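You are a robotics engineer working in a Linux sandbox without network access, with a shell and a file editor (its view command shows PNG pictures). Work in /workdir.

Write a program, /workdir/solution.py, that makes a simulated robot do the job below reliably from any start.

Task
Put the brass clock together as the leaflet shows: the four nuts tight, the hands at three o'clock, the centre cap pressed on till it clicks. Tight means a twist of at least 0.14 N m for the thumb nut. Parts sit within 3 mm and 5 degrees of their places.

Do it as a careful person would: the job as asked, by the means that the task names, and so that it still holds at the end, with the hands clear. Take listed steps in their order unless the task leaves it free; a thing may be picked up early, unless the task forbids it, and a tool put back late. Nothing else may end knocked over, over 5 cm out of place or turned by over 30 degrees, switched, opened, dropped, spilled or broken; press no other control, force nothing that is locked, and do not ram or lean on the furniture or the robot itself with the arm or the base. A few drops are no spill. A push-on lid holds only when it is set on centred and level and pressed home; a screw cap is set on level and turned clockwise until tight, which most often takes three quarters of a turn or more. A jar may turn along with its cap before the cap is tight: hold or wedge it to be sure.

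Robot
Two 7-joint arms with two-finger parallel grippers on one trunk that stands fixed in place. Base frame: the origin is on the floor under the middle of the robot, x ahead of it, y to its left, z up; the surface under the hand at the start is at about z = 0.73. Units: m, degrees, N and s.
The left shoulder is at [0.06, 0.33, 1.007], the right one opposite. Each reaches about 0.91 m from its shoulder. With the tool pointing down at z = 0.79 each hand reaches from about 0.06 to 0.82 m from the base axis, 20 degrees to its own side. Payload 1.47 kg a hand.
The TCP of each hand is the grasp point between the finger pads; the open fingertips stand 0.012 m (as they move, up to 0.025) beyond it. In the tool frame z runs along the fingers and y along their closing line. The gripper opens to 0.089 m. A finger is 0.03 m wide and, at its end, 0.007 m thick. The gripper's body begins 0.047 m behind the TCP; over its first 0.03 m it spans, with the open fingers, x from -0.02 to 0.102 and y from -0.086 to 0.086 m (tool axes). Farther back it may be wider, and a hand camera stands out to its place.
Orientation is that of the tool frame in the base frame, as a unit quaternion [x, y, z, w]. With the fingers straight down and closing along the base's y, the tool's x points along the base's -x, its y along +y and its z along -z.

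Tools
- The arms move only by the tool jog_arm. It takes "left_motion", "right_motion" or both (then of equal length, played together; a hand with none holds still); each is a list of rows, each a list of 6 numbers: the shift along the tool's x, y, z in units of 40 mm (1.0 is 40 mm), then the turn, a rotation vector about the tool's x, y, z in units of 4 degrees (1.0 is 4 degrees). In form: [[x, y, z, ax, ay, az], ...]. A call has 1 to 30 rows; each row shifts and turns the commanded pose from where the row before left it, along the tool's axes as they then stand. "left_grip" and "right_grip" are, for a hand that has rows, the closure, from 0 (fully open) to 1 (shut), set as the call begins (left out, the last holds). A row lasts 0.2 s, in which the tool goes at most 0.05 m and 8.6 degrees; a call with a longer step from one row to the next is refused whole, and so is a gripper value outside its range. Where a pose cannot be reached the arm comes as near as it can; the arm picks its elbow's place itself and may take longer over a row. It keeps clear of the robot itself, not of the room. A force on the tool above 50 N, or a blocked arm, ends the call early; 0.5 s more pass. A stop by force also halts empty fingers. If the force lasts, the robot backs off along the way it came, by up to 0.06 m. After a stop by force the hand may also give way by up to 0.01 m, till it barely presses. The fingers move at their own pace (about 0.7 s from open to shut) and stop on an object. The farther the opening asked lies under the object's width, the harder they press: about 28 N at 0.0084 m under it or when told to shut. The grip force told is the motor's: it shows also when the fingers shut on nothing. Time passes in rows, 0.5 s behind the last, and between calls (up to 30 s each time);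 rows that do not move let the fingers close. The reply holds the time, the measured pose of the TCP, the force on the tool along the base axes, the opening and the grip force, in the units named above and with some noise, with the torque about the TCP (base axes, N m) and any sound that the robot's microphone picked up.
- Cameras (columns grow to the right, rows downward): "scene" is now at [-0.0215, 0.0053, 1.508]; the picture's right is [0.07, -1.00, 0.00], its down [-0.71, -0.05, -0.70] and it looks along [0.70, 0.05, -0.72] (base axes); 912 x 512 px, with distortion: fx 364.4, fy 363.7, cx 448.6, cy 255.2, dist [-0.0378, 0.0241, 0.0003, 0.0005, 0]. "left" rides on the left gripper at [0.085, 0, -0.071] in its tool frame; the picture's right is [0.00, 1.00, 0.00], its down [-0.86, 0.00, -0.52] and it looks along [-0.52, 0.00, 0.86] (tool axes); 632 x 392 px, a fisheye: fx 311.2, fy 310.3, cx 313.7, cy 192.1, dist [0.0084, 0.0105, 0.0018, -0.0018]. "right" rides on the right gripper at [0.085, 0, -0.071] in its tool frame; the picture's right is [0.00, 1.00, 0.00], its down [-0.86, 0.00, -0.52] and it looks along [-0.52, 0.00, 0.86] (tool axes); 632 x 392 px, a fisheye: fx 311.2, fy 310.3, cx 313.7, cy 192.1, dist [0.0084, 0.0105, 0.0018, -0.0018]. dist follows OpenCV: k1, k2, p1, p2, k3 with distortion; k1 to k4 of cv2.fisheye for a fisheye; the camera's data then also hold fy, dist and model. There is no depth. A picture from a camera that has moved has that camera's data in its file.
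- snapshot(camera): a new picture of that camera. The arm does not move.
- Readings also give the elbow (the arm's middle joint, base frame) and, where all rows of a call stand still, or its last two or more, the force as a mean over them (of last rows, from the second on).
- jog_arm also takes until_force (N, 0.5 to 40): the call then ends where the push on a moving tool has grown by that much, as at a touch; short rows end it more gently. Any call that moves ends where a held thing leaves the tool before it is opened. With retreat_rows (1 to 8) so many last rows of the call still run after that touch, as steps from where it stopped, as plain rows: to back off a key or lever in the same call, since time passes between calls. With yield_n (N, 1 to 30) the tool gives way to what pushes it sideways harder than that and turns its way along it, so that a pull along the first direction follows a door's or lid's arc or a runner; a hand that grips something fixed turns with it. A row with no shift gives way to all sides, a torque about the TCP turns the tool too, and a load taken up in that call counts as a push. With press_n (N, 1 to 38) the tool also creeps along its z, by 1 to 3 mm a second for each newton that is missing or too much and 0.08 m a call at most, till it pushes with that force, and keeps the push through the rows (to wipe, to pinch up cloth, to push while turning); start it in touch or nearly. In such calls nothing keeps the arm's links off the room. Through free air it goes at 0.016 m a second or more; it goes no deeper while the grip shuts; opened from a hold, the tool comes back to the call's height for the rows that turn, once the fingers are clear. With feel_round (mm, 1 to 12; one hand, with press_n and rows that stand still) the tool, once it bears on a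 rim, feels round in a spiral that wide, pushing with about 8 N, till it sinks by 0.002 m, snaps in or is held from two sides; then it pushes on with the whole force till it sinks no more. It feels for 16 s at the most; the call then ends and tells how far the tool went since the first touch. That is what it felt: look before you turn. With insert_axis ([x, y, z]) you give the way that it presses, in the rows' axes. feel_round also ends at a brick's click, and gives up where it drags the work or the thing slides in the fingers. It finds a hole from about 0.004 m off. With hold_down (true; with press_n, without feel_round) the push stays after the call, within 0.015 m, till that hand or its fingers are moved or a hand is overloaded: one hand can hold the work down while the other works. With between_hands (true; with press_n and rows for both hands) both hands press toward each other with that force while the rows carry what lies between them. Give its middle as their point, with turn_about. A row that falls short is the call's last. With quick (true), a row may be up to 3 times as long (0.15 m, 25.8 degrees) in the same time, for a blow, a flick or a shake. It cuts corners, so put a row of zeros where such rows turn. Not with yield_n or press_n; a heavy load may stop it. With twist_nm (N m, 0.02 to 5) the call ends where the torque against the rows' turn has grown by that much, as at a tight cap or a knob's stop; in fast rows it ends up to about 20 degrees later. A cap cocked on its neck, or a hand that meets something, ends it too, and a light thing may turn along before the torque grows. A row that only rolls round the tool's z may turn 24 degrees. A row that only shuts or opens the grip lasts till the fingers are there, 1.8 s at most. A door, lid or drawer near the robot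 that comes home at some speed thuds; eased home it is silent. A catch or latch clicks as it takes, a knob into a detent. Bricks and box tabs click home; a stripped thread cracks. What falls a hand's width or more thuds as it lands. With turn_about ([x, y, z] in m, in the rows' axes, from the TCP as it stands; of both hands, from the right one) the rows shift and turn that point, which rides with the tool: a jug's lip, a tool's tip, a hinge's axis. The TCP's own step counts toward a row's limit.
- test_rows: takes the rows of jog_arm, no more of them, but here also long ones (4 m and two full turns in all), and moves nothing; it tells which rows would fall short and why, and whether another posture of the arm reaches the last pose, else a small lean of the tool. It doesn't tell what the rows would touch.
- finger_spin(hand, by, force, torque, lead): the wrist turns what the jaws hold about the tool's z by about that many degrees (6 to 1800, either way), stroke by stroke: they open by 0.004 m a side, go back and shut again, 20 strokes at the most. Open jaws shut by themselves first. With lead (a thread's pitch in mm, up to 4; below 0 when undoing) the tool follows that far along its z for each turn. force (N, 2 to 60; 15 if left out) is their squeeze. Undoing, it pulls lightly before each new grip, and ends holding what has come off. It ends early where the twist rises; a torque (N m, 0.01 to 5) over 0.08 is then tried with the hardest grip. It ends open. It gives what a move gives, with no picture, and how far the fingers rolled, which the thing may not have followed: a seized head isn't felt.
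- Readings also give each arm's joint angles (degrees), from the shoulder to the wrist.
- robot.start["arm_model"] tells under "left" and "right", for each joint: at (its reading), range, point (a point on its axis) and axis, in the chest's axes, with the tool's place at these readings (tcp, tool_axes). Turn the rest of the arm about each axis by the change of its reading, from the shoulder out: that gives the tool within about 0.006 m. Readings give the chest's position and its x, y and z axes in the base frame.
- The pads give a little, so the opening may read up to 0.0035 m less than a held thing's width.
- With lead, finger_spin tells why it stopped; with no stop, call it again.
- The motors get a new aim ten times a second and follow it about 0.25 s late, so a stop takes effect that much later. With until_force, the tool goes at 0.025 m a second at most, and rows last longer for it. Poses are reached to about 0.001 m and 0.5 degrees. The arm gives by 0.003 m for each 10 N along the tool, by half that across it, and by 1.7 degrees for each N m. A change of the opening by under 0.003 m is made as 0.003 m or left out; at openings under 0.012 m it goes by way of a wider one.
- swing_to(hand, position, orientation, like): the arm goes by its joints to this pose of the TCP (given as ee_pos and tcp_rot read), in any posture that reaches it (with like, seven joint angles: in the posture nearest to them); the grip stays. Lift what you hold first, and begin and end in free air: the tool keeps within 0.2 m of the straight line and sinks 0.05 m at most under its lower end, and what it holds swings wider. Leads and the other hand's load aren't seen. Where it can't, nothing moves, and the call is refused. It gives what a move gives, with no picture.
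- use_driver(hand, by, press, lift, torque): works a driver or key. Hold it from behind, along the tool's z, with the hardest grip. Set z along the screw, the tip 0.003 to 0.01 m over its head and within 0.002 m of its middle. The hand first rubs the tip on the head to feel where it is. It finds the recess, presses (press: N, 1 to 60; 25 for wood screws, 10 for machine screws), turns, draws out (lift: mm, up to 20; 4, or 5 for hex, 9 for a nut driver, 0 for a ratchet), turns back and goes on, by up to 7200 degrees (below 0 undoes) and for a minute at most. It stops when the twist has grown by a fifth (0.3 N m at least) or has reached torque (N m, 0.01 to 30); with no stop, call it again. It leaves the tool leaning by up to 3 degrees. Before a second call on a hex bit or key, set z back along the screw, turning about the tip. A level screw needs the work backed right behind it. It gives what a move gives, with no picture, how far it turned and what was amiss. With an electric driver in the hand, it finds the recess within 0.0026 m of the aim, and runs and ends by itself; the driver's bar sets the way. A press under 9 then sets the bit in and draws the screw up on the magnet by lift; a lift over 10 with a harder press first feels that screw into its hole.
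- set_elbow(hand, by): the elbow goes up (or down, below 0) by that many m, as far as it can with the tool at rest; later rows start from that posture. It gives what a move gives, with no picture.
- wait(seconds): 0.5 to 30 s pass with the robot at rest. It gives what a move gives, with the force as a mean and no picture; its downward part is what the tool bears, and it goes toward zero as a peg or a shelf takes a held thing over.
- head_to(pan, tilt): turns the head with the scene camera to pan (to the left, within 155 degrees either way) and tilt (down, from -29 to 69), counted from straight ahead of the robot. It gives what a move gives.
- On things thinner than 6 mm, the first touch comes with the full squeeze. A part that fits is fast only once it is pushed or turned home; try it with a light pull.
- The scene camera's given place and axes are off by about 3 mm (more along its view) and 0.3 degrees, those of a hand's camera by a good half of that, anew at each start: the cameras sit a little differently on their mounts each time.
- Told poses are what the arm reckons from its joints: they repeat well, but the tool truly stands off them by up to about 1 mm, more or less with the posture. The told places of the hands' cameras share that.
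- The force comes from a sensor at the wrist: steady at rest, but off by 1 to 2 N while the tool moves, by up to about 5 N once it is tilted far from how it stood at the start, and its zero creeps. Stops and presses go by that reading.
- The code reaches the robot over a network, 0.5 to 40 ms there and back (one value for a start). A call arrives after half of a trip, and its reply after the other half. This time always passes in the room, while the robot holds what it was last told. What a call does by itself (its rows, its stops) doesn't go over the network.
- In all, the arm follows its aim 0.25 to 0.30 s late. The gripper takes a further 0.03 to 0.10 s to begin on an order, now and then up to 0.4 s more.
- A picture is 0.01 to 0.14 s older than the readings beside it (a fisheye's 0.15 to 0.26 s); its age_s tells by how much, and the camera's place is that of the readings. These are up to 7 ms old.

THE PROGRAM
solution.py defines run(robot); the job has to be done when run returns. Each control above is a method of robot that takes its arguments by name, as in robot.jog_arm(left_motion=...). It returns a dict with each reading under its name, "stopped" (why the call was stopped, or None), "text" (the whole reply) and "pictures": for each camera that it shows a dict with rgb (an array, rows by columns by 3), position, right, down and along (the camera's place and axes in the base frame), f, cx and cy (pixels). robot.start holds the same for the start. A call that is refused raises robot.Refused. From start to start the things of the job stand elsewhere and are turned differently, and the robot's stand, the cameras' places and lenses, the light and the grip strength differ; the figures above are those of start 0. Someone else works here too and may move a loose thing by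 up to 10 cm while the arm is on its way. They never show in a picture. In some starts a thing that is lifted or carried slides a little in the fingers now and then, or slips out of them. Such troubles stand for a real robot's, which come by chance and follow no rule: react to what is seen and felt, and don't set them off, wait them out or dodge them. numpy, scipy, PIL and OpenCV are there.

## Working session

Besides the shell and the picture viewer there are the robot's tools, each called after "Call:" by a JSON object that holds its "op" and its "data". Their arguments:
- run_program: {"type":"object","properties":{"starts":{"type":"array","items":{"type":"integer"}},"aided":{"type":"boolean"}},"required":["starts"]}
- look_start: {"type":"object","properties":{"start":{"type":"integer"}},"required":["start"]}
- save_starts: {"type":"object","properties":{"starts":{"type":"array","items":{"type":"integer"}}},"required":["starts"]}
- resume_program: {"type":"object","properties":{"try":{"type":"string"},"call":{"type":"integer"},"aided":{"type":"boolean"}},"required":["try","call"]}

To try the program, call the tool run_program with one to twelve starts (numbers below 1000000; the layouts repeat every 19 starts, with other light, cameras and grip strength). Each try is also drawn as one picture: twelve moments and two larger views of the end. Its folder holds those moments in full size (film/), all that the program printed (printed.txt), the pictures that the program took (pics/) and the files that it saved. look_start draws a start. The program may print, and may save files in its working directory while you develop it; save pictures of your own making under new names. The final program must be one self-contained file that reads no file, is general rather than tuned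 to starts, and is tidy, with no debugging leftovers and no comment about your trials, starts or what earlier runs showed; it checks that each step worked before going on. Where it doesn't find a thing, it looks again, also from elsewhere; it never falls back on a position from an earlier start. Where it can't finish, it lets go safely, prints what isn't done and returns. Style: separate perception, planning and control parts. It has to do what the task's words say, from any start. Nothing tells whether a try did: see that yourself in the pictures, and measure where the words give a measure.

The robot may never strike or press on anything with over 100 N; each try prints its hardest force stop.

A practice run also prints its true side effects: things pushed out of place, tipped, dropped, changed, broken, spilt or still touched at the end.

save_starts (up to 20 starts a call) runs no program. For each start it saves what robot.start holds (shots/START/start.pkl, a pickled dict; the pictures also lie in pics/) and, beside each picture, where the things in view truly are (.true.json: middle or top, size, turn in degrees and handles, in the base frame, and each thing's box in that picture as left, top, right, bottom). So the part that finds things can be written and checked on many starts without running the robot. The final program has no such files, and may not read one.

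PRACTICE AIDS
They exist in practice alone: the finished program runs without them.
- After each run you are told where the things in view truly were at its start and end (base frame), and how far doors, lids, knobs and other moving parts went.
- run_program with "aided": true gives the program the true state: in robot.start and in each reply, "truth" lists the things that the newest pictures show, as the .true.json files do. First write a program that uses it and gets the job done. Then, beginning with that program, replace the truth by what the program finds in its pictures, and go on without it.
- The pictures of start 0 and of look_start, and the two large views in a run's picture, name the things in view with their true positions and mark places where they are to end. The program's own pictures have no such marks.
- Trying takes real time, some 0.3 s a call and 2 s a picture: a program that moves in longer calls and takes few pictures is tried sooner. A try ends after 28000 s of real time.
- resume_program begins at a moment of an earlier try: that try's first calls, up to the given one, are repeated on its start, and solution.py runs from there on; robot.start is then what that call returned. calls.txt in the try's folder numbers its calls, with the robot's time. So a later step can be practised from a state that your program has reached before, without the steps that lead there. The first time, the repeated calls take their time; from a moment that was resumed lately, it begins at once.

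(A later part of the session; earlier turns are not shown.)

```bash
cd /workdir; cat runs/016*/notes.txt runs/016*/printed.txt
```

```text
c606 v100 take hour wheel left yaw -2 lean 0 (668.35 228.64 744.01 yaw 13.13) s0.88 n108 [0.21 -1.51 0.03]
c614 v101   gripped w 11.8 off [-0.17 0.62 0.23] F [-0.50 0.30 0.70]
c614 v101   both (668.26 228.47 743.71 yaw 13.13) s0.88 n148 last (668.31 228.21 743.71 yaw 13.13) s0.93 n40 in hand [0.08 -0.15 20.68] plan [0.00 -0.00 20.60]
c619 v102   hold 0.93 40 [-0.23 0.01 0.19] [0.01 -0.78 0.00] w 11.8
c619 v102   clock (607.13 19.74 745.54 yaw -1.66) s0.72 n711 [-0.67 -0.46 -0.46]
c623 v103   hold 0.80 40 [0.21 0.02 -0.13] [0.01 -0.03 0.00] w 11.8
c623 v103   clock both (606.87 19.76 745.74 yaw -1.71) s0.67 n1397
c623 v103   clock (606.80 19.77 745.74 yaw -1.75) s0.65 n681 [-0.33 0.03 -0.26]
c627 v103   insert [0.00 0.00 0.00] from [0.11 0.54 43.12] to [0.61 0.54 19.72] True F [1.00 -0.50 -0.30]
c629 v103   insert [-0.16 -0.16 -0.00] from [0.71 0.54 22.72] to [0.31 0.44 19.02] True F [1.40 1.10 -0.90]
c631 v103   insert [1.23 0.30 -0.00] from [1.11 0.14 21.92] to [1.21 0.14 -0.18] True F [-0.30 0.00 0.60]
c636 v104   clock (606.67 19.78 745.51 yaw -1.77) s0.66 n691 [-0.13 0.02 -0.49]
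c636 v104   seated 0.70 (-0.18 -0.70 -0.41 yaw -0.00)
c636 v104 == done hour wheel t=1098
c641 v105 take hour hand right yaw -4 lean 0 (601.13 -287.87 743.45 yaw -4.45) s0.93 n100 [-0.60 -1.51 -0.04]
c649 v106   gripped w 14.1 off [0.30 0.37 -0.48] F [-0.20 -0.60 0.20]
c649 v106   both (601.12 -287.92 743.14 yaw -3.59) s0.87 n190 last (601.14 -287.90 743.14 yaw -3.47) s0.79 n90 in hand [-0.22 -0.33 22.99] plan [0.00 0.00 22.20]
c654 v107   hold 0.92 91 [-0.52 -0.15 0.74] [0.04 0.17 0.20] w 14.1
c654 v107   clock (607.53 21.09 745.75 yaw -1.22) s0.80 n645 [0.86 1.30 -0.25]
c658 v108   hold 0.73 90 [0.04 -0.05 0.38] [-0.00 1.93 -0.04] w 14.1
c658 v108   clock both (607.49 21.28 745.97 yaw -1.25) s0.70 n1288
c658 v108   clock (607.49 21.37 745.97 yaw -1.25) s0.65 n639 [-0.03 0.28 -0.03]
c662 v108   insert [0.00 0.00 0.00] from [0.06 0.61 27.61] to [-0.34 0.71 16.31] True F [-0.50 -0.80 0.40]
c664 v108   insert [0.08 -0.20 0.00] from [-0.44 -0.89 19.31] to [0.06 -0.09 -0.89] True F [-0.30 -0.60 0.30]
c669 v109   clock (607.38 21.24 745.90 yaw -1.19) s0.65 n708 [-0.11 -0.12 -0.10]
c669 v109   seated 0.83 (0.04 0.21 -1.84 yaw 0.94)
c669 v109 == done hour hand t=1145
c672 v110 take minute hand right yaw -4 lean 0 (598.02 -328.41 743.47 yaw -4.83) s0.95 n121 [-0.68 -1.15 -0.02]
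c680 v111   gripped w 14.1 off [0.31 0.48 -0.17] F [-0.40 -0.60 0.00]
c680 v111   both (597.98 -328.38 743.40 yaw -4.61) s0.82 n233 last (597.94 -328.42 743.40 yaw -4.13) s0.72 n112 in hand [-0.37 -0.50 22.44] plan [0.00 0.00 22.20]
c685 v112   hold 0.69 112 [-0.48 0.03 0.53] [-0.00 1.57 -0.07] w 14.1
c685 v112   clock (607.11 20.92 745.90 yaw -1.19) s0.73 n624 [-0.27 -0.32 -0.10]
c689 v113   hold 0.76 112 [-0.18 -0.00 0.21] [0.03 1.14 -0.02] w 14.1
c689 v113   clock both (606.86 20.94 746.09 yaw -1.28) s0.67 n1220
c689 v113   clock (606.72 20.97 746.09 yaw -1.32) s0.66 n596 [-0.39 0.05 0.09]
c693 v113   insert [0.00 0.00 0.00] from [0.21 -0.69 19.36] to [0.21 -0.39 -0.54] True F [-0.70 -0.50 0.50]
c698 v114   clock (606.78 21.09 745.96 yaw -1.29) s0.66 n651 [0.06 0.12 -0.04]
c698 v114   seated 0.61 (0.03 -0.14 -0.53 yaw -0.32)
c698 v114 == done minute hand t=1188
c703 v115 take cap left yaw -45 lean 0 (609.32 139.29 730.00 yaw 15.00) s0.69 n49 [-0.92 -0.97 -0.00]
c711 v116   gripped w 14.8 off [-0.03 0.17 0.32] F [-0.20 0.00 0.40]
c711 v116   both (609.30 139.31 729.60 yaw 15.00) s0.70 n82 last (609.31 139.20 729.60 yaw 15.00) s0.65 n34 in hand [0.20 -0.08 21.48] plan [-0.00 0.00 21.40]
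c716 v117   hold 0.85 34 [0.20 0.02 -0.45] [0.04 3.33 -0.00] w 14.8
c716 v117   clock (606.67 20.12 745.41 yaw -1.67) s0.75 n601 [-0.11 -0.97 -0.59]
c720 v118   hold 0.59 34 [0.54 0.04 -0.64] [-0.01 1.51 0.00] w 14.8
c720 v118   clock both (606.53 20.37 745.63 yaw -1.56) s0.65 n1141
c720 v118   clock (606.52 20.38 745.63 yaw -1.55) s0.63 n547 [-0.15 0.26 -0.37]
c724 v118   cap on [0.94 -0.23 7.12] True [0.50 -0.60 0.80]
c727 v119   press 8 [1.14 -0.33 1.12] True [0.30 -0.30 1.30]
c730 v120   press 16 [2.24 -0.93 -1.28] False [-1.70 1.10 13.40]
c733 v121   press 24 [2.74 -1.13 -5.58] False [-5.20 2.90 23.10]
c736 v122   press 32 [2.34 -1.43 -11.18] False [-5.30 3.00 22.90]
Not done: the left arm fell short of its target
```

```bash
cd /workdir; ls; ls runs; ls dev dev/src; wc -l dev/src/*.py; cat dev/build.py; cat dev/lib.py
```

```text
dev
pics
runs
shots
solution.py
start0
002_start3
003_start9
004_start3
005_start3
006_start0
007_start9
008_start0
009_start0
010_start0
011_start0
012_start0
013_start0
013_start3
013_start9
014_start0
015_start0
016_start0
dev:
base.py
build.py
cal9.pkl
cal9b.pkl
devaid.py
e1.py
e2.py
e3.py
e4.py
e5.py
e6.py
ed.py
fp9.pkl
geo.py
kin.py
leaf.py
lib.py
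meas.py
src
v.py
x1.py
x2.py

dev/src:
a_geometry.py
b_shapes.py
c_kit.py
d_perception.py
e_planning.py
f_control.py
g_job.py
  138 dev/src/a_geometry.py
  170 dev/src/b_shapes.py
  198 dev/src/c_kit.py
  329 dev/src/d_perception.py
  210 dev/src/e_planning.py
  139 dev/src/f_control.py
  315 dev/src/g_job.py
 1499 total
"""python dev/build.py [final] [until=STEP] [from=RUN:STEP] [off=dict] [extra=file]"""
import sys, glob, base64, zlib, pickle, re
A=dict(a.split('=',1) if '=' in a else (a,1) for a in sys.argv[1:])
src=''.join(open(f).read() for f in sorted(glob.glob('/workdir/dev/src/*.py')))
if 'final' in A:
    src=''.join(l for l in src.splitlines(True) if not l.rstrip().endswith('#dev'))
else:
    state=''
    if 'from' in A:
        run,step=A['from'].split(':'); d=glob.glob('/workdir/runs/%03d_*'%int(run))[0]
        raw=open(d+'/state_%s.pkl'%step.replace(' ','_'),'rb').read(); state=base64.b64encode(zlib.compress(raw)).decode()
        print('resume: try',d.split('/')[-1],'call',pickle.loads(raw)['dev']['calls'])
    src+='\n\n'+open('/workdir/dev/devaid.py').read()+'DEV_UNTIL = %r\nDEV_OFFSETS = %s\nDEV_STATE = %r\n'%(A.get('until'),A.get('off','{}'),state)
    src+='DEV_SKIP = %r\n'%A.get('skip','').split(',')
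    if 'extra' in A: src+=open(A['extra']).read()
open('/workdir/solution.py','w').write(src); compile(src,'solution.py','exec')
"""dev helper: loads the source modules into one namespace, plus drawing aids"""
import glob, pickle, json, sys
import numpy as np, cv2
np.set_printoptions(suppress=True,linewidth=200,precision=2,threshold=200)
for _f in sorted(glob.glob('/workdir/dev/src/*.py')):
    exec(compile(open(_f).read(),_f,'exec'),globals())
def pk(run,name): return pickle.load(open(glob.glob('/workdir/runs/%03d_*'%run)[0]+'/'+name+'.pkl','rb'))
def save(name,im): cv2.imwrite(name,im[:,:,::-1])
def gam(im,g=0.6): return (255*(im/255.)**g).astype(np.uint8)
def grid(ims,n):
    h=max(i.shape[0] for i in ims); w=max(i.shape[1] for i in ims)
    W=np.zeros((h*((len(ims)+n-1)//n),w*n,3),np.uint8)
    for i,im in enumerate(ims):
        if im.ndim==2: im=np.dstack([im]*3)
        W[(i//n)*h:(i//n)*h+im.shape[0],(i%n)*w:(i%n)*w+im.shape[1]]=im
    return W
def zoom(v,P,half=50,k=4,pts=(),g=0.75,label=None):
    """crop of view v around world point P with overlays [(uv,colour)]"""
    u=np.round(v.project(np.array(P,float))).astype(int)
    im=cv2.copyMakeBorder(v.rgb,400,400,400,400,cv2.BORDER_CONSTANT)[u[1]+400-half:u[1]+400+half,u[0]+400-half:u[0]+400+half]
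    im=gam(cv2.resize(im,None,fx=k,fy=k,interpolation=cv2.INTER_CUBIC),g)
    for uv,col in pts:
        for q in (uv-u+half+0.5)*k-0.5: cv2.circle(im,(int(q[0]*16),int(q[1]*16)),16,col,-1,cv2.LINE_AA,4)
    if label: cv2.putText(im,label,(3,14),0,0.45,(255,255,255),1,cv2.LINE_AA)
    return im
def overlay(v,shape,T,half=50,k=4,others=(),P=None,label=None):
    e=visible_edges(v,shape,T,others); m=match_edges(v,e,1.5); good=m.found&(np.abs(m.offset)<0.8); uv=v.project(e.points)
    return zoom(v,apply(T,shape.cloud.mean(0)) if P is None else P,half,k,[(uv[good],(0,255,0)),(uv[~good],(255,0,0))],label=label)
def top(v,T,z,half,res=0.15):
    a=np.arange(half,-half,-res); A,B=np.meshgrid(a,a,indexing='ij')
    uv=v.project(apply(T,np.stack([A,B,np.full_like(A,z)],-1))).astype(np.float32)
    return cv2.remap(v.rgb,uv[...,0],uv[...,1],cv2.INTER_CUBIC)
CAL9=frame(turn(np.degrees([0.00118664,0.00325112,-0.00099745])),[-0.509,-0.410,0.312])
def v3(name,fix=None):
    d=pk(3,name); c=d['pic']; s=d['read']
    h=min(('left','right'),key=lambda h:np.linalg.norm(np.array(c['position'])-s[h+'_ee_pos']))
    return mkview(c,(CAL9 if h=='left' else np.eye(4)) if fix is None else fix)
def mkview(c,fix=np.eye(4)): return View(c,told_pose(c)@inverse(MOUNT0),MOUNT0,fix,89.)
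MOUNT0=frame(turn([0,-31.15,0])@np.array([[0,-1.,0],[1,0,0],[0,0,1]]),[85,0,-70.5])
def pstr(T): return '(%.2f %.2f %.2f yaw %.2f tilt %.2f)'%(*T[:3,3],yaw_of(T),tilt_of(T))
def tune(make,p0,groups,sig=0.35,free=(3,3,0.3,0,0,0),psig=1.5,reaches=(3,2,1.5,1.5)):
    """fits shape parameters; groups=[(views,pose,others)], each view may shift by sig mm"""
    from scipy.spatial import cKDTree
    names=list(p0); x=np.array([p0[k] for k in names],float); x0=x.copy()
    obs=[(g,v,(G[2] if len(G)>2 else ())) for g,G in enumerate(groups) for v in G[0]]
    n=len(x); N=n+6*len(groups)+3*len(obs); y=np.zeros(N); y[:n]=x
    S=np.r_[np.full(n,psig),np.tile(np.maximum(free,1e-3),len(groups)),np.full(3*len(obs),max(sig,1e-3))]
    def pose(y,i):
        g=obs[i][0]; T=groups[g][1]; o=n+6*len(groups)+3*i
        return shifted(nudged(T,y[n+6*g:n+6*g+6],T),y[o:o+3])
    for reach in reaches:
        sh=make(**dict(zip(names,y[:n]))); alts=[make(**dict(zip(names,y[:n]+0.15*e))) for e in np.eye(n)]
        H=np.diag(1/S**2); b=-(y-np.r_[x0,np.zeros(N-n)])/S**2; sup=[]
        for i,(g,v,oth) in enumerate(obs):
            T=pose(y,i); e=visible_edges(v,sh,T,oth); m=match_edges(v,e,reach); w=edge_weights(m,reach)/0.7**2; J=np.zeros((len(w),N)); own=apply(inverse(T),e.points)
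            if not len(w): continue
            for k,a in enumerate(alts):
                ea=a.edges(apply(inverse(T),v.eye)); d,j=cKDTree(ea.points).query(own); dv=ea.points[j]-own; dv-=ea.along[j]*np.sum(dv*ea.along[j],1)[:,None]
                J[:,k]=np.where(norm(dv)<0.4,np.sum((v.project(apply(T,own+dv))-m.pixels)*m.normal,1)/0.15,0)
            for k in list(range(n+6*g,n+6*g+6))+list(range(n+6*len(groups)+3*i,n+6*len(groups)+3*i+3)):
                y2=y.copy(); y2[k]+=0.01; J[:,k]=np.sum((v.project(apply(pose(y2,i),own))-m.pixels)*m.normal,1)/0.01
            H+=J.T@(w[:,None]*J); b+=J.T@(w*m.offset); sup.append(np.mean(m.found&(abs(m.offset)<0.9)))
        y=y+np.linalg.solve(H,b)
    sd=np.sqrt(np.diag(np.linalg.inv(H)))
    print(' '.join('%s=%.2f(%.2f)'%(k,a,s) for k,a,s in zip(names,y,sd)),'| support %.2f'%np.mean(sup))
    return dict(zip(names,y[:n])),make(**dict(zip(names,y[:n]))),[pose(y,i) for i in range(len(obs))]
def note(*a): pass
def rv(run,i):
    d=pk(run,'v%03d'%i); pic=dict(d['meta']); pic['rgb']=cv2.imdecode(d['png'],1)
    v=View(pic,d['tool'],d['mount'],d['fix'],d['opening']); v.d=d; v.poses=d['poses']; return v
def bench_of(v):
    b=Bench(); named={t.name:t for t in b.things}
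    class A: pose=v.tool
    named.update({'left':A,'right':A,None:None})
    for n,(c,p) in v.d['things'].items(): named[n].carrier,named[n].place=named[c],p
    b.named=named
    return b
```

```bash
cd /workdir; cat dev/src/g_job.py
```

```text
# =============================================================================
# The job
# =============================================================================

SURVEY_SPOTS = {"left": ([560, 80, 970], [550, 300, 970]), "right": ([560, -250, 970],)}
RESTING_SPOTS = {"left": [500, 360, 960], "right": [500, -360, 960]}
FOUND = 0.45                      # the least support at which a thing counts as seen


class Clockmaker:
    def __init__(self, robot):
        self.robot, self.bench = robot, Bench()
        self.arms = {side: Arm(robot, side) for side in SHOULDERS}
        self.calibrated = set()

    # ---- getting about ----

    def load_of(self, arm):
        held = self.bench.riders(arm)
        return (held[0].shape, held[0].place) if held else None

    def rise(self, arm):
        height = travel_height(arm.aim, self.load_of(arm))
        if arm.aim[2, 3] < height - 2:
            arm.move(at_height(arm.aim, height), pace=15.0)

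    def travel(self, arm, target, opening=None):
        """Brings the arm over everything to the target, with the other arm out of its way."""
        for other in self.arms.values():
            resting = frame(tool_axes(0), RESTING_SPOTS[other.side])
            if other is not arm and abs(other.aim[1, 3]) < 300 + 50 * (other.aim[0, 3] > 560):
                self.rise(other)
                other.move(resting)
                other.swing(resting)
        self.rise(arm)
        arm.move(target, opening, pace=20.0 if self.load_of(arm) else 30.0)

    def look_at(self, arm, axes, point, opening=None, off_fingers=17.0):
        height = travel_height(frame(axes, 0), self.load_of(arm))
        self.travel(arm, viewing_pose(axes, point, height, off_fingers), opening)
        return arm.look()

    # ---- finding things ----

    def survey(self):
        """Looks over the whole table and finds every loose thing on it."""
        bench, views = self.bench, []
        for side, spots in SURVEY_SPOTS.items():
            arm = self.arms[side]
            self.rise(arm)
            for number, spot in enumerate(spots):
                (arm.move if number else arm.swing)(frame(tool_axes(0, 42), spot))
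                views.append(arm.look(learn_mount=side not in self.calibrated))
        bench.table = TableTop(views)
        found = []

        def allowed(points):
            free = bench.table.from_edge(points) > 4
            if found:
                free[free] = cKDTree(np.concatenate(found)).query(points[free][:, :2], distance_upper_bound=8)[0] > 7
            return free

        for thing in bench.things:
            if thing.carrier is None and thing is not bench.stand:
                fit = locate(thing, bench.riders(thing), views, allowed)
                note("survey", thing.name, fit)  #dev
                if fit.support < 0.3:
                    raise Setback(f"the {thing.name} is not to be seen")
                thing.put(fit.pose)
                if thing is bench.front:
                    bench.stand.put(fit.pose)
                    found.append(footprint(bench.stand))
                found += [footprint(each) for each in (thing, *bench.riders(thing))]

    def calibrate(self, arm):
        """Finds how the camera sits on the hand, by rolling it over the back plate."""
        clock, views = self.bench.clock, []
        for lean in (0, 6, 12, 18, 24, 30):
            toward = bearing(clock.pose[:3, 3] - SHOULDERS[arm.side])
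            axes = tool_axes(toward, lean)
            tool = frame(axes, clock.pose[:3, 3] + axes[:, 2] * (clock.pose[2, 3] - SAFE_Z - 30) / -axes[2, 2] * 1.0)
            if spare_reach(arm.side, tool) > 5:
                break
        for roll in (0, 120, 0, -120):
            self.travel(arm, tool @ upright(0, 0, 0, roll), FULL_OPENING)
            if roll or not views:
                views.append(arm.look(learn_mount=True))
        for view in views:
            view.tool = view.told @ inverse(arm.mount)
        seen = sight(clock, views[0], 15)
        fix, fit = calibrate(views, BACK_PLATE, at_height(seen.pose, TABLE_Z + BACK_HEIGHT))
        note("calibrated", arm.side, fix[:3, 3], turn_vector(fix), fit)  #dev
        if fit.support < FOUND:
            raise Setback("the back plate is not where it was")
        arm.fix = fix
        clock.put(fit.pose)
        self.calibrated.add(arm.side)

    # ---- taking and setting down ----

    def take(self, part, goal, sides=tuple(SHOULDERS)):
        """Picks the part up so that it can be carried to the goal.  Gives the arm and the part's final pose."""
        bench = self.bench
        plan = plan_transfer(bench, part, goal, sides)
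        if plan is None:
            raise Setback(f"no arm can carry the {part.name}")
        arm, opening = self.arms[plan.side], part.grip.width + JAW_ROOM
        others = bench.near(part.pose[:3, 3], 60, but=[part, bench.stand, part.carrier])
        tool = part.pose @ plan.grasp
        overhead = self.look_at(arm, tool[:3, :3], apply(part.pose, [0, 0, part.shape.top / 2]), opening + 20,
                                17.0 + part.shape.radius / 8)
        fit = sight(part, overhead, 12, others)
        note("take", part.name, plan.side, "yaw %.0f lean %.0f" % (bearing(tool[:3, 0]), 180 - tilt_of(tool)), fit, (fit.pose - part.pose)[:3, 3])  #dev
        if fit.support < FOUND:
            raise Setback(f"the {part.name} is not where it was")
        part.put(fit.pose, part.carrier)
        tool = fit.pose @ plan.grasp
        arm.move(at_height(tool, arm.aim[2, 3]), opening)
        top = max(apply(fit.pose, part.shape.cloud)[:, 2].max(), tool[2, 3] - 20)
        clear = top + travel_height(tool) - SAFE_Z + 3
        arm.home_in(at_height(tool, clear), min(10.0, arm.aim[2, 3] - clear))
        if arm.feel_down(descent(clear, tool[2, 3], [tool[2, 3]], 2.5)) and arm.pose[2, 3] > tool[2, 3] + 1.5:
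            raise Setback(f"the fingers met something over the {part.name}")
        arm.set_jaws(0)
        gripped = arm.look()
        note("  gripped", "w %.1f" % arm.opening, "off", apply(inverse(tool), arm.pose[:3, 3]), "F", arm.force)  #dev
        if abs(arm.opening - part.grip.width + 1) > 3.5:
            raise Setback(f"the jaws did not close on the {part.name}")
        both = refine(part.shape, fit.pose, [overhead, gripped], level_freedom(part), others, reaches=(3, 1.5))
        last = refine(part.shape, both.pose, [gripped], [1, 1, 0, 0, 0, part.keyed], others, reaches=(3, 1.5))
        arm.aim = arm.pose
        part.put(last.pose, arm)
        note("  both", both, "last", last, "in hand", apply(part.place, [0, 0, part.grip.height]), "plan", apply(inverse(plan.grasp), [0, 0, part.grip.height]))  #dev
        return arm, plan.goal

    def let_go(self, arm, part, carrier):
        part.put(part.pose, carrier)
        if arm.opening < part.grip.width + 4:
            arm.set_jaws(part.grip.width + JAW_ROOM)
        arm.move(shifted(arm.aim, (part.grip.depth + part.shape.top - part.grip.height + 8) * UP), pace=8.0)
        self.rise(arm)

    def set_on_table(self, arm, part, goal):
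        tool = goal @ inverse(part.place)
        arm.move(shifted(tool, min(8.0, arm.aim[2, 3] - tool[2, 3]) * UP), pace=15.0)
        arm.feel_down(np.arange(arm.aim[2, 3] - 1, tool[2, 3] - 6, -1.0))
        self.let_go(arm, part, None)
        part.put(upright(*part.pose[:2, 3], goal[2, 3], yaw_of(part.pose)))

    def bring_clock_near(self):
        """Moves the back plate to where both arms reach all of it; first the cap, if that lies in the way."""
        bench = self.bench
        way = plan_work_spot(bench)
        note("way", *way)  #dev
        if not way:
            return
        poses = [pose for a, b in zip([bench.clock.pose] + way, way) for pose in between(a, b)]
        if clock_clearance(poses, footprint(bench.cap)) < 22:
            spot = plan_parking(bench, bench.cap, np.concatenate([apply(pose, BACK_PLATE.cloud)[::5, :2] for pose in poses]))
            note("park", spot)  #dev
            arm, spot = self.take(bench.cap, spot)
            self.rise(arm)
            self.travel(arm, at_height(spot @ inverse(bench.cap.place), arm.aim[2, 3]))
            self.set_on_table(arm, bench.cap, spot)
        arm, _ = self.take(bench.clock, way[-1])
        for pose in [bench.clock.pose] + way:
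            arm.move(shifted(pose, 4 * UP) @ inverse(bench.clock.place), pace=10.0)
            note("  carried", arm.force, arm.opening)  #dev
        self.set_on_table(arm, bench.clock, way[-1])

    # ---- fitting ----

    def find_clock(self, arm, views):
        """Measures the clock's pose in the views, the newest last."""
        bench, clock = self.bench, self.bench.clock
        marks = [part for part in (bench.front, bench.dial) if part.carrier is clock]
        others = [(thing.shape, thing.pose) for thing in bench.riders(clock) if thing not in marks]
        whole = Thing("clock", Shape(Placed(BACK_PLATE, np.eye(4)), *(Placed(part.shape, part.place) for part in marks)),
                      None, squared_up(clock.pose), True)
        for view in views:
            view.load = self.load_of(arm)
        fit = sight(whole, views[-1], 10, others)
        if len(views) > 1 and gap(fit.pose, clock.pose) < 2:
            fit = refine(whole.shape, at_height(fit.pose, TABLE_Z + BACK_HEIGHT), views, level_freedom(clock, 0.4), others, reaches=(1.5,))
            note("  clock both", fit)  #dev
            fit = refine(whole.shape, fit.pose, views[-1:], [1, 1, 0, 0, 0, 1], others, reaches=(1.5,))
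        note("  clock", fit, (fit.pose - clock.pose)[:3, 3])  #dev
        if fit.support < FOUND:
            raise Setback("the clock is not where it was")
        clock.put(upright(*fit.pose[:2, 3], TABLE_Z + BACK_HEIGHT, yaw_of(fit.pose)))

    def check_hold(self, arm, part, view):
        pads = frame(view.tool[:3, :3], apply(view.tool, [0, 0, 18]))
        fit = refine(part.shape, view.tool @ part.place, [view], [1.5, 0.3, 1.5, 0.5, 3, 0.5 * part.keyed], about=pads)
        change = inverse(pads) @ fit.pose @ inverse(view.tool @ part.place) @ pads
        note("  hold", "%.2f" % fit.support, fit.count, change[:3, 3], turn_vector(change), "w %.1f" % arm.opening)  #dev

    def fit_part(self, part):
        bench, clock = self.bench, self.bench.clock
        arm, goal = self.take(part, clock.pose @ part.seat)
        seat = inverse(clock.pose) @ goal
        arm.move(shifted(arm.aim, 30 * UP), pace=6.0)
        overhead = self.look_at(arm, (goal @ inverse(part.place))[:3, :3], apply(goal, [0, 0, part.gates[0] / 2]))
        self.check_hold(arm, part, overhead)
        self.find_clock(arm, [overhead])
        tool = clock.pose @ seat @ inverse(part.place)
        arm.move(at_height(tool, arm.aim[2, 3]), pace=15.0)
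        arm.move(shifted(tool, min(part.gates[0] + 12, arm.aim[2, 3] - tool[2, 3]) * UP), pace=10.0)
        close = arm.look()
        self.check_hold(arm, part, close)
        self.find_clock(arm, [overhead, close])
        tool = clock.pose @ seat @ inverse(part.place)
        if not part.keyed:
            tool = frame(arm.aim[:3, :3], apply(clock.pose @ seat, [0, 0, 0]) - arm.aim[:3, :3] @ part.place[:3, 3])
        tool = dev_offset(part, tool)  #dev
        if part in bench.nuts:
            self.screw(arm, part, tool)
        elif part is bench.cap:
            self.press(arm, part, tool)
        else:
            self.insert(arm, part, tool)
        self.let_go(arm, part, clock)
        part.place = seat
        view = arm.look()
        self.find_clock(arm, [view])
        others = [(thing.shape, thing.pose) for thing in bench.riders(clock) if thing is not part]
        fit = refine(part.shape, part.pose, [view], [0.3, 0.3, 3, 0, 0, 4 * part.keyed], others)
        note("  seated", fit.support, inverse(part.pose) @ fit.pose)  #dev

    def insert(self, arm, part, tool):
        """Lowers the held part onto its pin till the tool is at its pose; where it catches, tries round about."""
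        floor, centre = tool[2, 3], upright(*(tool @ part.place)[:3, 3])
        slow = [floor + gate for gate in part.gates] + [floor]
        search, trial = SeatSearch(part.arm_length), np.zeros(3)
        arm.home_in(shifted(tool, (part.gates[0] + 2) * UP), 7.0)
        for _ in range(25):
            before = (arm.pose - tool)[:3, 3]  #dev
            touched = arm.feel_down(descent(arm.aim[2, 3], floor - 3, slow))
            left = arm.pose[2, 3] - floor
            push = arm.force[:2]
            note("  insert", trial, "from", before, "to", (arm.pose - tool)[:3, 3], touched, "F", arm.force)  #dev
            if left < 1.5:
                return
            trial[:2] += (arm.pose - arm.aim)[:2, 3]
            search.caught(trial, part.play, push)
            if norm(push) < 1.0:
                arm.learn_bias(0.4)
            trial = search.best_trial(part.play).copy()
            arm.move(at_height(nudged(tool, [*trial[:2], 0, 0, 0, trial[2]], centre), arm.aim[2, 3] + 3))
        raise Setback(f"the {part.name} does not go on")

    def screw(self, arm, nut, tool):
        floor = tool[2, 3]
        arm.home_in(shifted(tool, 9 * UP), 7.0)
        touched = arm.feel_down(np.arange(arm.aim[2, 3] - 1, floor - 3, -1.0))
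        note("  nut on", (arm.pose - tool)[:3, 3], touched, arm.force)  #dev
        stud = (tool @ nut.place)[:3, 3]
        arm.roll(wrist_roll(arm.side, arm.aim) - 160)
        note("  back", (arm.pose - tool)[:3, 3], arm.force)  #dev
        for _ in range(4):
            stop = arm.roll(80, twist_nm=0.1, press_n=4)
            arm.aim = at_height(arm.aim, arm.read[2, 3])
            note("  first", stop, (arm.pose - tool)[:3, 3], arm.force, arm.reply[arm.side + "_wrist_torque"], arm.reply["time_s"])  #dev
        fast = arm.held_fast()
        note("  fast", fast, (arm.pose - tool)[:3, 3], arm.force)  #dev
        arm.look()  #dev
        for _ in range(5):
            arm.roll(-320, opening=nut.grip.width + 8)
            arm.learn_bias(0.5)
            arm.aim, was = frame(arm.aim[:3, :3], arm.aim[:3, 3]), arm.aim
            arm.follow([frame(was[:3, :3], [*stud[:2], was[2, 3]])])
            stop = arm.roll(320, 320 / 360, 0, twist_nm=0.1)
            note("  stroke", stop, (arm.pose - tool)[:3, 3], arm.force, arm.reply[arm.side + "_wrist_torque"], arm.opening, arm.reply["time_s"])  #dev
            if stop:
                break
        arm.look()  #dev
        arm.roll(-160, opening=nut.grip.width + 8)
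        tight = arm.spin_home(1080, 0.2, 1.0)
        note("  spin", tight, (arm.pose - tool)[:3, 3], arm.reply["text"].split("\n")[-3:], "t", arm.reply["time_s"])  #dev

    def press(self, arm, cap, tool):
        floor = tool[2, 3]
        arm.home_in(shifted(tool, 10 * UP), 7.0)
        touched = arm.feel_down(np.arange(arm.aim[2, 3] - 1, floor - 3, -1.0))
        note("  cap on", (arm.pose - tool)[:3, 3], touched, arm.force)  #dev
        arm.look()
        for force in (8, 16, 24, 32):
            touched = arm.feel_down(np.arange(arm.aim[2, 3] - 0.7, floor - 12, -0.7), force)
            note("  press", force, (arm.pose - tool)[:3, 3], touched, arm.force)  #dev
            arm.look()
            if "click" in arm.reply["text"]:
                break

    def assemble(self):
        bench = self.bench
        steps = [("survey", self.survey), ("calibrate left", lambda: self.calibrate(self.arms["left"])),
                 ("bring near", self.bring_clock_near), ("calibrate right", lambda: self.calibrate(self.arms["right"]))]
        steps += [(part.name, lambda part=part: self.fit_part(part)) for part in bench.parts]
        for name, step in steps:
            if dev_skip(self, name):  #dev
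                continue  #dev
            step()
            dev_done(self, name)  #dev


def run(robot):
    robot = DevRobot(robot)  #dev
    maker = Clockmaker(robot)
    dev_restore(maker)  #dev
    try:
        maker.assemble()
    except DevStop:  #dev
        pass  #dev
    except Setback as trouble:
        print("Not done:", trouble)
```

```bash
cd /workdir; cat dev/src/f_control.py dev/src/e_planning.py
```

```text
# =============================================================================
# Control
# =============================================================================

class Setback(Exception):
    """A step went wrong in a way that a fresh try may mend."""


class Arm:
    """One arm.  `pose` is where the tool is; rows are counted from `aim`, where it is held to be."""
    USUAL_JOINTS = [0, 0, 0, 100, 0, 45, 0]

    def __init__(self, robot, side):
        self.robot, self.side = robot, side
        self.note(robot.start)
        self.aim, self.commanded_axes = self.read.copy(), self.read[:3, :3]
        self.mounts = [inverse(self.read) @ told_pose(robot.start["pictures"][side])]
        self.fix = np.eye(4)

    def note(self, reply):
        self.reply = reply
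        self.read = frame(Rotation.from_quat(reply[self.side + "_tcp_rot"]).as_matrix(),
                          1000 * np.array(reply[self.side + "_ee_pos"]))
        self.opening = 1000 * reply[self.side + "_grip_width"]
        self.force = np.array(reply[self.side + "_force"])

    @property
    def pose(self):
        return frame(self.aim[:3, :3], self.read[:3, 3])

    @property
    def mount(self):
        samples = np.array(self.mounts)
        return frame(Rotation.from_matrix(samples[:, :3, :3]).mean().as_matrix(), samples[:, :3, 3].mean(0))

    def trust_reading(self):
        """Takes the measured pose as the aim, after a move that did not end where it was sent."""
        if norm(turn_vector(self.read[:3, :3] @ self.aim[:3, :3].T)) > 0.8:
            self.aim, self.commanded_axes = self.read.copy(), self.read[:3, :3]
        self.aim = self.pose

    def follow(self, poses, opening=None, **options):
        """Plays one row for each pose.  Gives the reason if the call was stopped."""
        rows = []
        for pose in poses:
            change = pose[:3, :3] @ self.aim[:3, :3].T
            shift = self.commanded_axes.T @ (pose - self.aim)[:3, 3]
            rows.append([*shift / 40, *self.commanded_axes.T @ turn_vector(change) / 4])
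            self.aim, self.commanded_axes = pose, Rotation.from_matrix(change @ self.commanded_axes).as_matrix()
        options[self.side + "_motion"] = np.round(rows, 6).tolist()
        if opening is not None:
            options[self.side + "_grip"] = float(np.clip(1 - opening / FULL_OPENING, 0, 1))
        self.note(self.robot.jog_arm(**options))
        if self.reply["stopped"] or gap(self.read, self.aim) + abs(self.read[2, 3] - self.aim[2, 3]) > 5:
            self.trust_reading()
        return self.reply["stopped"]

    def move(self, target, opening=None, pace=30.0):
        """Goes straight to the target through free air, easing in and out; `pace` is the mean step a row."""
        start, swing = self.aim, turn_vector(target[:3, :3] @ self.aim[:3, :3].T)
        if abs(wrist_roll(self.side, start) - wrist_roll(self.side, target)) > 170:
            halfway = bearing(start[:3, 3] - SHOULDERS[self.side])
            self.move(frame(tool_axes(halfway), (start + target)[:3, 3] / 2), opening, pace)
            return self.move(target, opening, pace)
        count = int(max(norm((target - start)[:3, 3]) / pace, norm(swing) / 5.3)) + 2
        shares = np.arange(1, count + 1) / count
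        poses = [frame(turn(share * swing) @ start[:3, :3], start[:3, 3] + share * (target - start)[:3, 3])
                 for share in shares ** 2 * (3 - 2 * shares)]
        for first in range(0, count, 30):
            if self.follow(poses[first:first + 30], opening):
                raise Setback(f"the {self.side} arm was stopped: {self.reply['stopped']}")
        if norm((self.pose - target)[:3, 3]) > 8:
            raise Setback(f"the {self.side} arm fell short of its target")

    def swing(self, target):
        """Goes to the target by the joints, into the arm's usual posture."""
        self.note(self.robot.swing_to(hand=self.side, position=(target[:3, 3] / 1000).tolist(), like=self.USUAL_JOINTS,
                                      orientation=Rotation.from_matrix(target[:3, :3]).as_quat().tolist()))
        self.aim, self.commanded_axes = target, target[:3, :3]
        self.trust_reading()

    def home_in(self, target, drop):
        """Comes down on the target from `drop` over it in short steps, taking out the arm's error at each."""
        for gain, share in ((0.8, 1.0), (0.7, 0.5), (0.5, 0.0)):
            self.move(shifted(target, share * drop * UP), pace=6.0)
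            self.learn_bias(gain)

    def learn_bias(self, gain):
        self.aim = shifted(self.aim, gain * (self.pose - self.aim)[:3, 3])

    def roll(self, angle, sink=0.0, opening=None, **options):
        """Sets the jaws, then turns the tool about its own axis while it goes along it."""
        start, count = self.aim, int(abs(angle) / 23) + 1
        poses = [start @ upright(0, 0, share * sink, share * angle) for share in np.arange(1, count + 1) / count]
        return self.follow([start] * (3 if opening is not None else 0) + poses, opening, **options)

    def held_fast(self):
        """Tells by a light pull whether what the jaws hold is fast."""
        start = self.aim
        fast = self.follow([shifted(start, z * UP) for z in (1.0, 2.0, 3.0, 4.0)], until_force=2.5)
        self.aim = at_height(start, self.read[2, 3] if fast else start[2, 3] + 4)
        self.follow([start])
        return bool(fast)

    def spin_home(self, angle, torque, lead):
        """Turns a nut on, stroke by stroke.  Tells whether the twist rose to the torque."""
        self.note(self.robot.finger_spin(hand=self.side, by=angle, torque=torque, lead=lead))
        self.aim, self.commanded_axes = self.read.copy(), self.read[:3, :3]
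        return "torque" in (self.reply["stopped"] or "")

    def feel_down(self, heights, force=3.0):
        """Sinks through the heights, one a row, till something pushes back.  Tells whether it did."""
        line = self.aim
        for first in range(0, len(heights), 30):
            if self.follow([at_height(line, z) for z in heights[first:first + 30]], until_force=force):
                self.aim = at_height(line, self.read[2, 3])
                return True
        return False

    def set_jaws(self, opening):
        self.follow([self.aim], opening)

    def rest(self, seconds=0.5):
        self.note(self.robot.wait(seconds=seconds))

    def look(self, learn_mount=False):
        """A picture by the hand's camera, once the arm is still."""
        self.rest()
        picture = self.robot.snapshot(camera=self.side)["pictures"][self.side]
        if learn_mount:
            self.mounts.append(inverse(self.read) @ told_pose(picture))
        tool = told_pose(picture) @ inverse(self.mount)
        self.read = frame(tool[:3, :3], (tool + self.read)[:3, 3] / 2)
        self.aim = frame(tool[:3, :3], self.aim[:3, 3])
        view = View(picture, self.read, self.mount, self.fix, self.opening)
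        dev_view(self, picture, view)  #dev
        return view


# =============================================================================
# Planning
# =============================================================================

SHOULDERS = {"left": np.array([60.0, 330.0, 1007.0]), "right": np.array([60.0, -330.0, 1007.0])}
SAFE_Z = TABLE_Z + BACK_HEIGHT + CENTRE_TIP + 16      # nothing on the bench stands this high
JAW_ROOM = 7.0                                        # by this much the jaws open wider than a part
CAMERA_AT = np.array([85.0, 0.0, -70.5])


def tool_axes(yaw, lean=0.0):
    """Fingers down, the camera's side toward `yaw`, the fingertips leaning that way."""
    return turn([0, 0, yaw]) @ turn([0, -lean, 0]) @ np.diag([1.0, -1.0, -1.0])


def spare_reach(side, tool):
    """How much farther the arm could stretch with the tool at this pose."""
    axis = tool[:3, 2]
    flange = tool[:3, 3] - 247 * axis - SHOULDERS[side]
    along = flange @ axis
    return 640 - float(np.hypot(along, norm(flange - along * axis) - 76))


def wrist_roll(side, tool):
    return wrap(bearing(tool[:3, 0]) - bearing(tool[:3, 3] - SHOULDERS[side]))


def grasp_pose(grip, spot, lean):
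    """The tool's pose in the part's frame, with the pads' section through the held band centred on the spot."""
    x, y, yaw = spot
    axes, depth = tool_axes(yaw, lean), grip.depth + grip.deepening * lean
    slope = np.tan(np.radians(lean))
    ahead = min(depth / max(slope, 1e-6), PAD_WIDTH * np.hypot(1, slope) - depth * slope)
    corner = np.array([x, y, grip.height - depth]) - heading(yaw) * (ahead - depth * slope) / 2
    return frame(axes, corner + axes[:, 0] * PAD_WIDTH / 2 - axes[:, 2] * fingertip(grip.width))


def travel_height(tool, load=None):
    """The TCP's height at which the fingers and a held (shape, pose on the tool) pass over everything."""
    points = np.array([[x, 0, fingertip(16)] for x in (-PAD_WIDTH / 2, PAD_WIDTH / 2)])
    if load is not None:
        points = np.r_[points, apply(load[1], load[0].cloud)]
    return SAFE_Z - float((points @ tool[2, :3]).min())


def viewing_pose(axes, point, height, off_fingers=17.0):
    """The tool pose at that height whose camera sees the point that many degrees off the fingers' direction."""
    ray = axes @ [-np.sin(np.radians(off_fingers)), 0, np.cos(np.radians(off_fingers))]
    camera = axes @ CAMERA_AT
    return frame(axes, point - ray * (point[2] - height - camera[2]) / ray[2] - camera)


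def crowding(tool, opening, surroundings):
    """A cost for how near the gripper comes to things on its way down to the pose; infinite if it would touch."""
    boxes, cost = gripper_boxes(opening), 0.0
    lowest = apply(tool, [[-PAD_WIDTH / 2, 0, fingertip(opening)]])[0, 2]
    for shape, pose in surroundings:
        cloud = apply(pose, shape.cloud)
        cloud = cloud[(cloud[:, 2] > lowest - 8) & (norm(cloud[:, :2] - tool[:2, 3]) < 60 + cloud[:, 2] - lowest)]
        if len(cloud):
            swept = np.concatenate([cloud - rise * UP for rise in (0, 12, 24, 40)])
            local = apply(inverse(tool), swept[swept[:, 2] > lowest - 8])[:, None]
            nearest = norm(np.maximum(np.maximum(boxes[:, 0] - local, local - boxes[:, 1]), 0)).min()
            cost += np.inf if nearest < 0.8 else max(0.0, 8 - nearest) ** 2 / 8
    return cost


def stance_cost(side, part, pose, grasp, surroundings):
    """The cost of holding the part at that pose with that arm and grasp."""
    tool = pose @ grasp
    raised = at_height(tool, max(tool[2, 3], travel_height(tool, (part.shape, inverse(grasp)))))
    reach, roll = min(spare_reach(side, tool), spare_reach(side, raised)), abs(wrist_roll(side, tool))
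    if reach < 0 or roll > 140:
        return np.inf
    return max(0.0, 20 - reach) / 10 + roll / 30 + crowding(tool, part.grip.width + JAW_ROOM, surroundings)


@dataclass
class Transfer:
    """How to carry a part: the arm, the tool's pose in the part's frame, and the part's pose at the end."""
    side: str
    grasp: np.ndarray
    goal: np.ndarray


def plan_transfer(bench, part, goal, sides=tuple(SHOULDERS)):
    """The cheapest way to carry the part to the goal, or None.  A round part may arrive at any turn."""
    here, there = (bench.near(pose[:3, 3], 130, but=[part]) for pose in (part.pose, goal))
    best, best_cost = None, np.inf
    for lean in part.grip.leans:
        grasps = [grasp_pose(part.grip, spot, lean) for spot in part.grip.spots]
        for side in sides:
            if 0.6 * lean >= best_cost:
                break
            taking = np.array([stance_cost(side, part, part.pose, grasp, here) for grasp in grasps])
            setting = np.array([stance_cost(side, part, goal, grasp, there) if np.isfinite(taking).any() else np.inf
                                for grasp in grasps])
            first, last = (np.argmin(taking + setting),) * 2 if part.keyed else (taking.argmin(), setting.argmin())
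            cost = 0.6 * lean + taking[first] + setting[last]
            if cost < best_cost:
                best, best_cost = Transfer(side, grasps[first], goal @ grasps[last] @ inverse(grasps[first])), cost
    return best


class SeatSearch:
    """Where a part's seat may lie, as weighted guesses (x, y, turn) about where it was seen."""
    SLACK = 0.2                   # how exactly the arm follows

    def __init__(self, arm_length):
        random = np.random.default_rng(0)
        spread = np.where(np.arange(1500) % 4 == 0, 1.0, 0.45)[:, None]
        self.guesses = random.normal(size=(1500, 3)) * spread * [1, 1, 0.5 * (arm_length > 0)]
        self.weights, self.arm_length = np.ones(1500), arm_length

    def chances(self, trials, play):
        """For each trial and guess, the chance that the part passes a gate with that much play."""
        misses = np.atleast_2d(trials)[:, None] - self.guesses
        miss = norm(misses[..., :2]) + 0.85 * self.arm_length * np.radians(np.abs(misses[..., 2]))
        return 1 / (1 + np.exp(np.clip((miss - play) * 1.7 / self.SLACK, -30, 30)))

    def caught(self, trial, play, push):
        """Takes in that the part caught there, pushed aside with that force."""
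        self.weights *= 1 - 0.9 * self.chances(trial, play)[0]
        if norm(push) > 1.0:
            toward = (self.guesses[:, :2] - trial[:2]) @ push / norm(push)
            self.weights *= np.where(toward > 0.4, 1.0, 0.15)

    def best_trial(self, play):
        trials = self.guesses[:300]
        return trials[np.argmax(self.chances(trials, play) @ self.weights)]


def descent(start, end, slow_at, fast=4.5):
    """Heights from start down to end, a millimetre apart near the given ones."""
    heights = [start]
    while heights[-1] > end + 0.05:
        room = min(heights[-1] - z - 2.5 if heights[-1] > z - 2.5 else np.inf for z in slow_at + [end])
        heights.append(max(end, heights[-1] - np.clip(room, 1.0, fast)))
    return heights[1:]


def footprint(thing):
    """Points that outline the thing from above."""
    return apply(thing.pose, thing.shape.cloud)[:, :2]


def clock_clearance(poses, obstacles):
    """The least distance from the back plate's outline, at any of the poses, to the obstacle points."""
    outline = BACK_PLATE.solids[0].figure
    return min(outline((obstacles - pose[:2, 3]) @ pose[:2, :2]).min() for pose in poses)


def between(start, end, step=8.0):
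    """Upright poses along the straight way from one to the other."""
    swing = wrap(yaw_of(end) - yaw_of(start))
    shares = np.linspace(0, 1, int(max(gap(start, end), 1.7 * abs(swing)) / step) + 2)
    return [upright(*(start[:3, 3] + share * (end - start)[:3, 3]), yaw_of(start) + share * swing) for share in shares]


def reach_shortage(clock):
    """How far the arms are from reaching every part of a clock there with an upright tool and room to spare."""
    def spare(side, point):
        return spare_reach(side, frame(tool_axes(0), [*apply(clock, [*point, 0])[:2], SAFE_Z + 35]))

    spares = [max(spare(side, stud) for side in SHOULDERS) for stud in STUDS]
    spares += [spare(side, (0, 0)) for side in SHOULDERS] + [spare("right", STUDS[1])]
    return sum(max(0.0, 25 - value) + 10 * max(0.0, -value) for value in spares)


def plan_work_spot(bench):
    """Poses that lead the back plate to where the arms can work on it best."""
    start = bench.clock.pose
    obstacles = np.concatenate([footprint(thing) for thing in bench.things
                                if thing.carrier is None and thing not in (bench.clock, bench.cap)])
    obstacles = obstacles[norm(obstacles - (start[:2, 3] - [90, 0])) < 330]
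    rim = BACK_PLATE.solids[0].rim
    squeeze = min(6.0, clock_clearance([start], obstacles) - 1)
    spots = []
    for x in np.arange(560, 760, 8.0):
        for y in np.arange(-100, 200, 8.0):
            for yaw in (-20, -10, 0, 10, 20):
                spot = upright(x, y, start[2, 3], yaw)
                room = min(clock_clearance([spot], obstacles), bench.table.from_edge(apply(spot, rim)).min() + 5)
                if room > 8:
                    spots.append((reach_shortage(spot) + 2 * max(0.0, 20 - room) + abs(yaw) / 2 + gap(spot, start) / 20, spot))
    spots.sort(key=lambda entry: entry[0])
    for _, spot in spots[:150]:
        middle = between(start, spot)[len(between(start, spot)) // 2]
        for way in [[spot]] + [[shifted(middle, [0, aside, 0]), spot] for aside in (15, -15, 30, -30, 50, -50)]:
            poses = [pose for a, b in zip([start] + way, way) for pose in between(a, b)]
            if clock_clearance(poses, obstacles) > squeeze:
                return way
    return []


def plan_parking(bench, part, avoid):
    """A bare spot on the table for the part, clear of the points to avoid, or None."""
    points = np.stack(np.meshgrid(np.arange(500, 800, 10.0), np.arange(-550, 600, 10.0), [TABLE_Z]), -1).reshape(-1, 3)
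    room = np.minimum(bench.table.room(points), bench.table.from_edge(points) - 10)
    points, room = points[room > part.shape.radius + 12], room[room > part.shape.radius + 12]
    taken = np.concatenate([avoid] + [footprint(thing) for thing in bench.things if thing is not part])
    room = np.minimum(room, cKDTree(taken).query(points[:, :2])[0]) - part.shape.radius
    cost = norm(points - part.pose[:3, 3]) + 20 * np.maximum(0, 30 - room)
    for index in np.argsort(cost):
        tool = frame(tool_axes(0), [*points[index, :2], SAFE_Z + 35])
        if room[index] > 12 and max(spare_reach(side, tool) for side in SHOULDERS) > 5:
            return upright(*points[index], yaw_of(part.pose))
    return None
```

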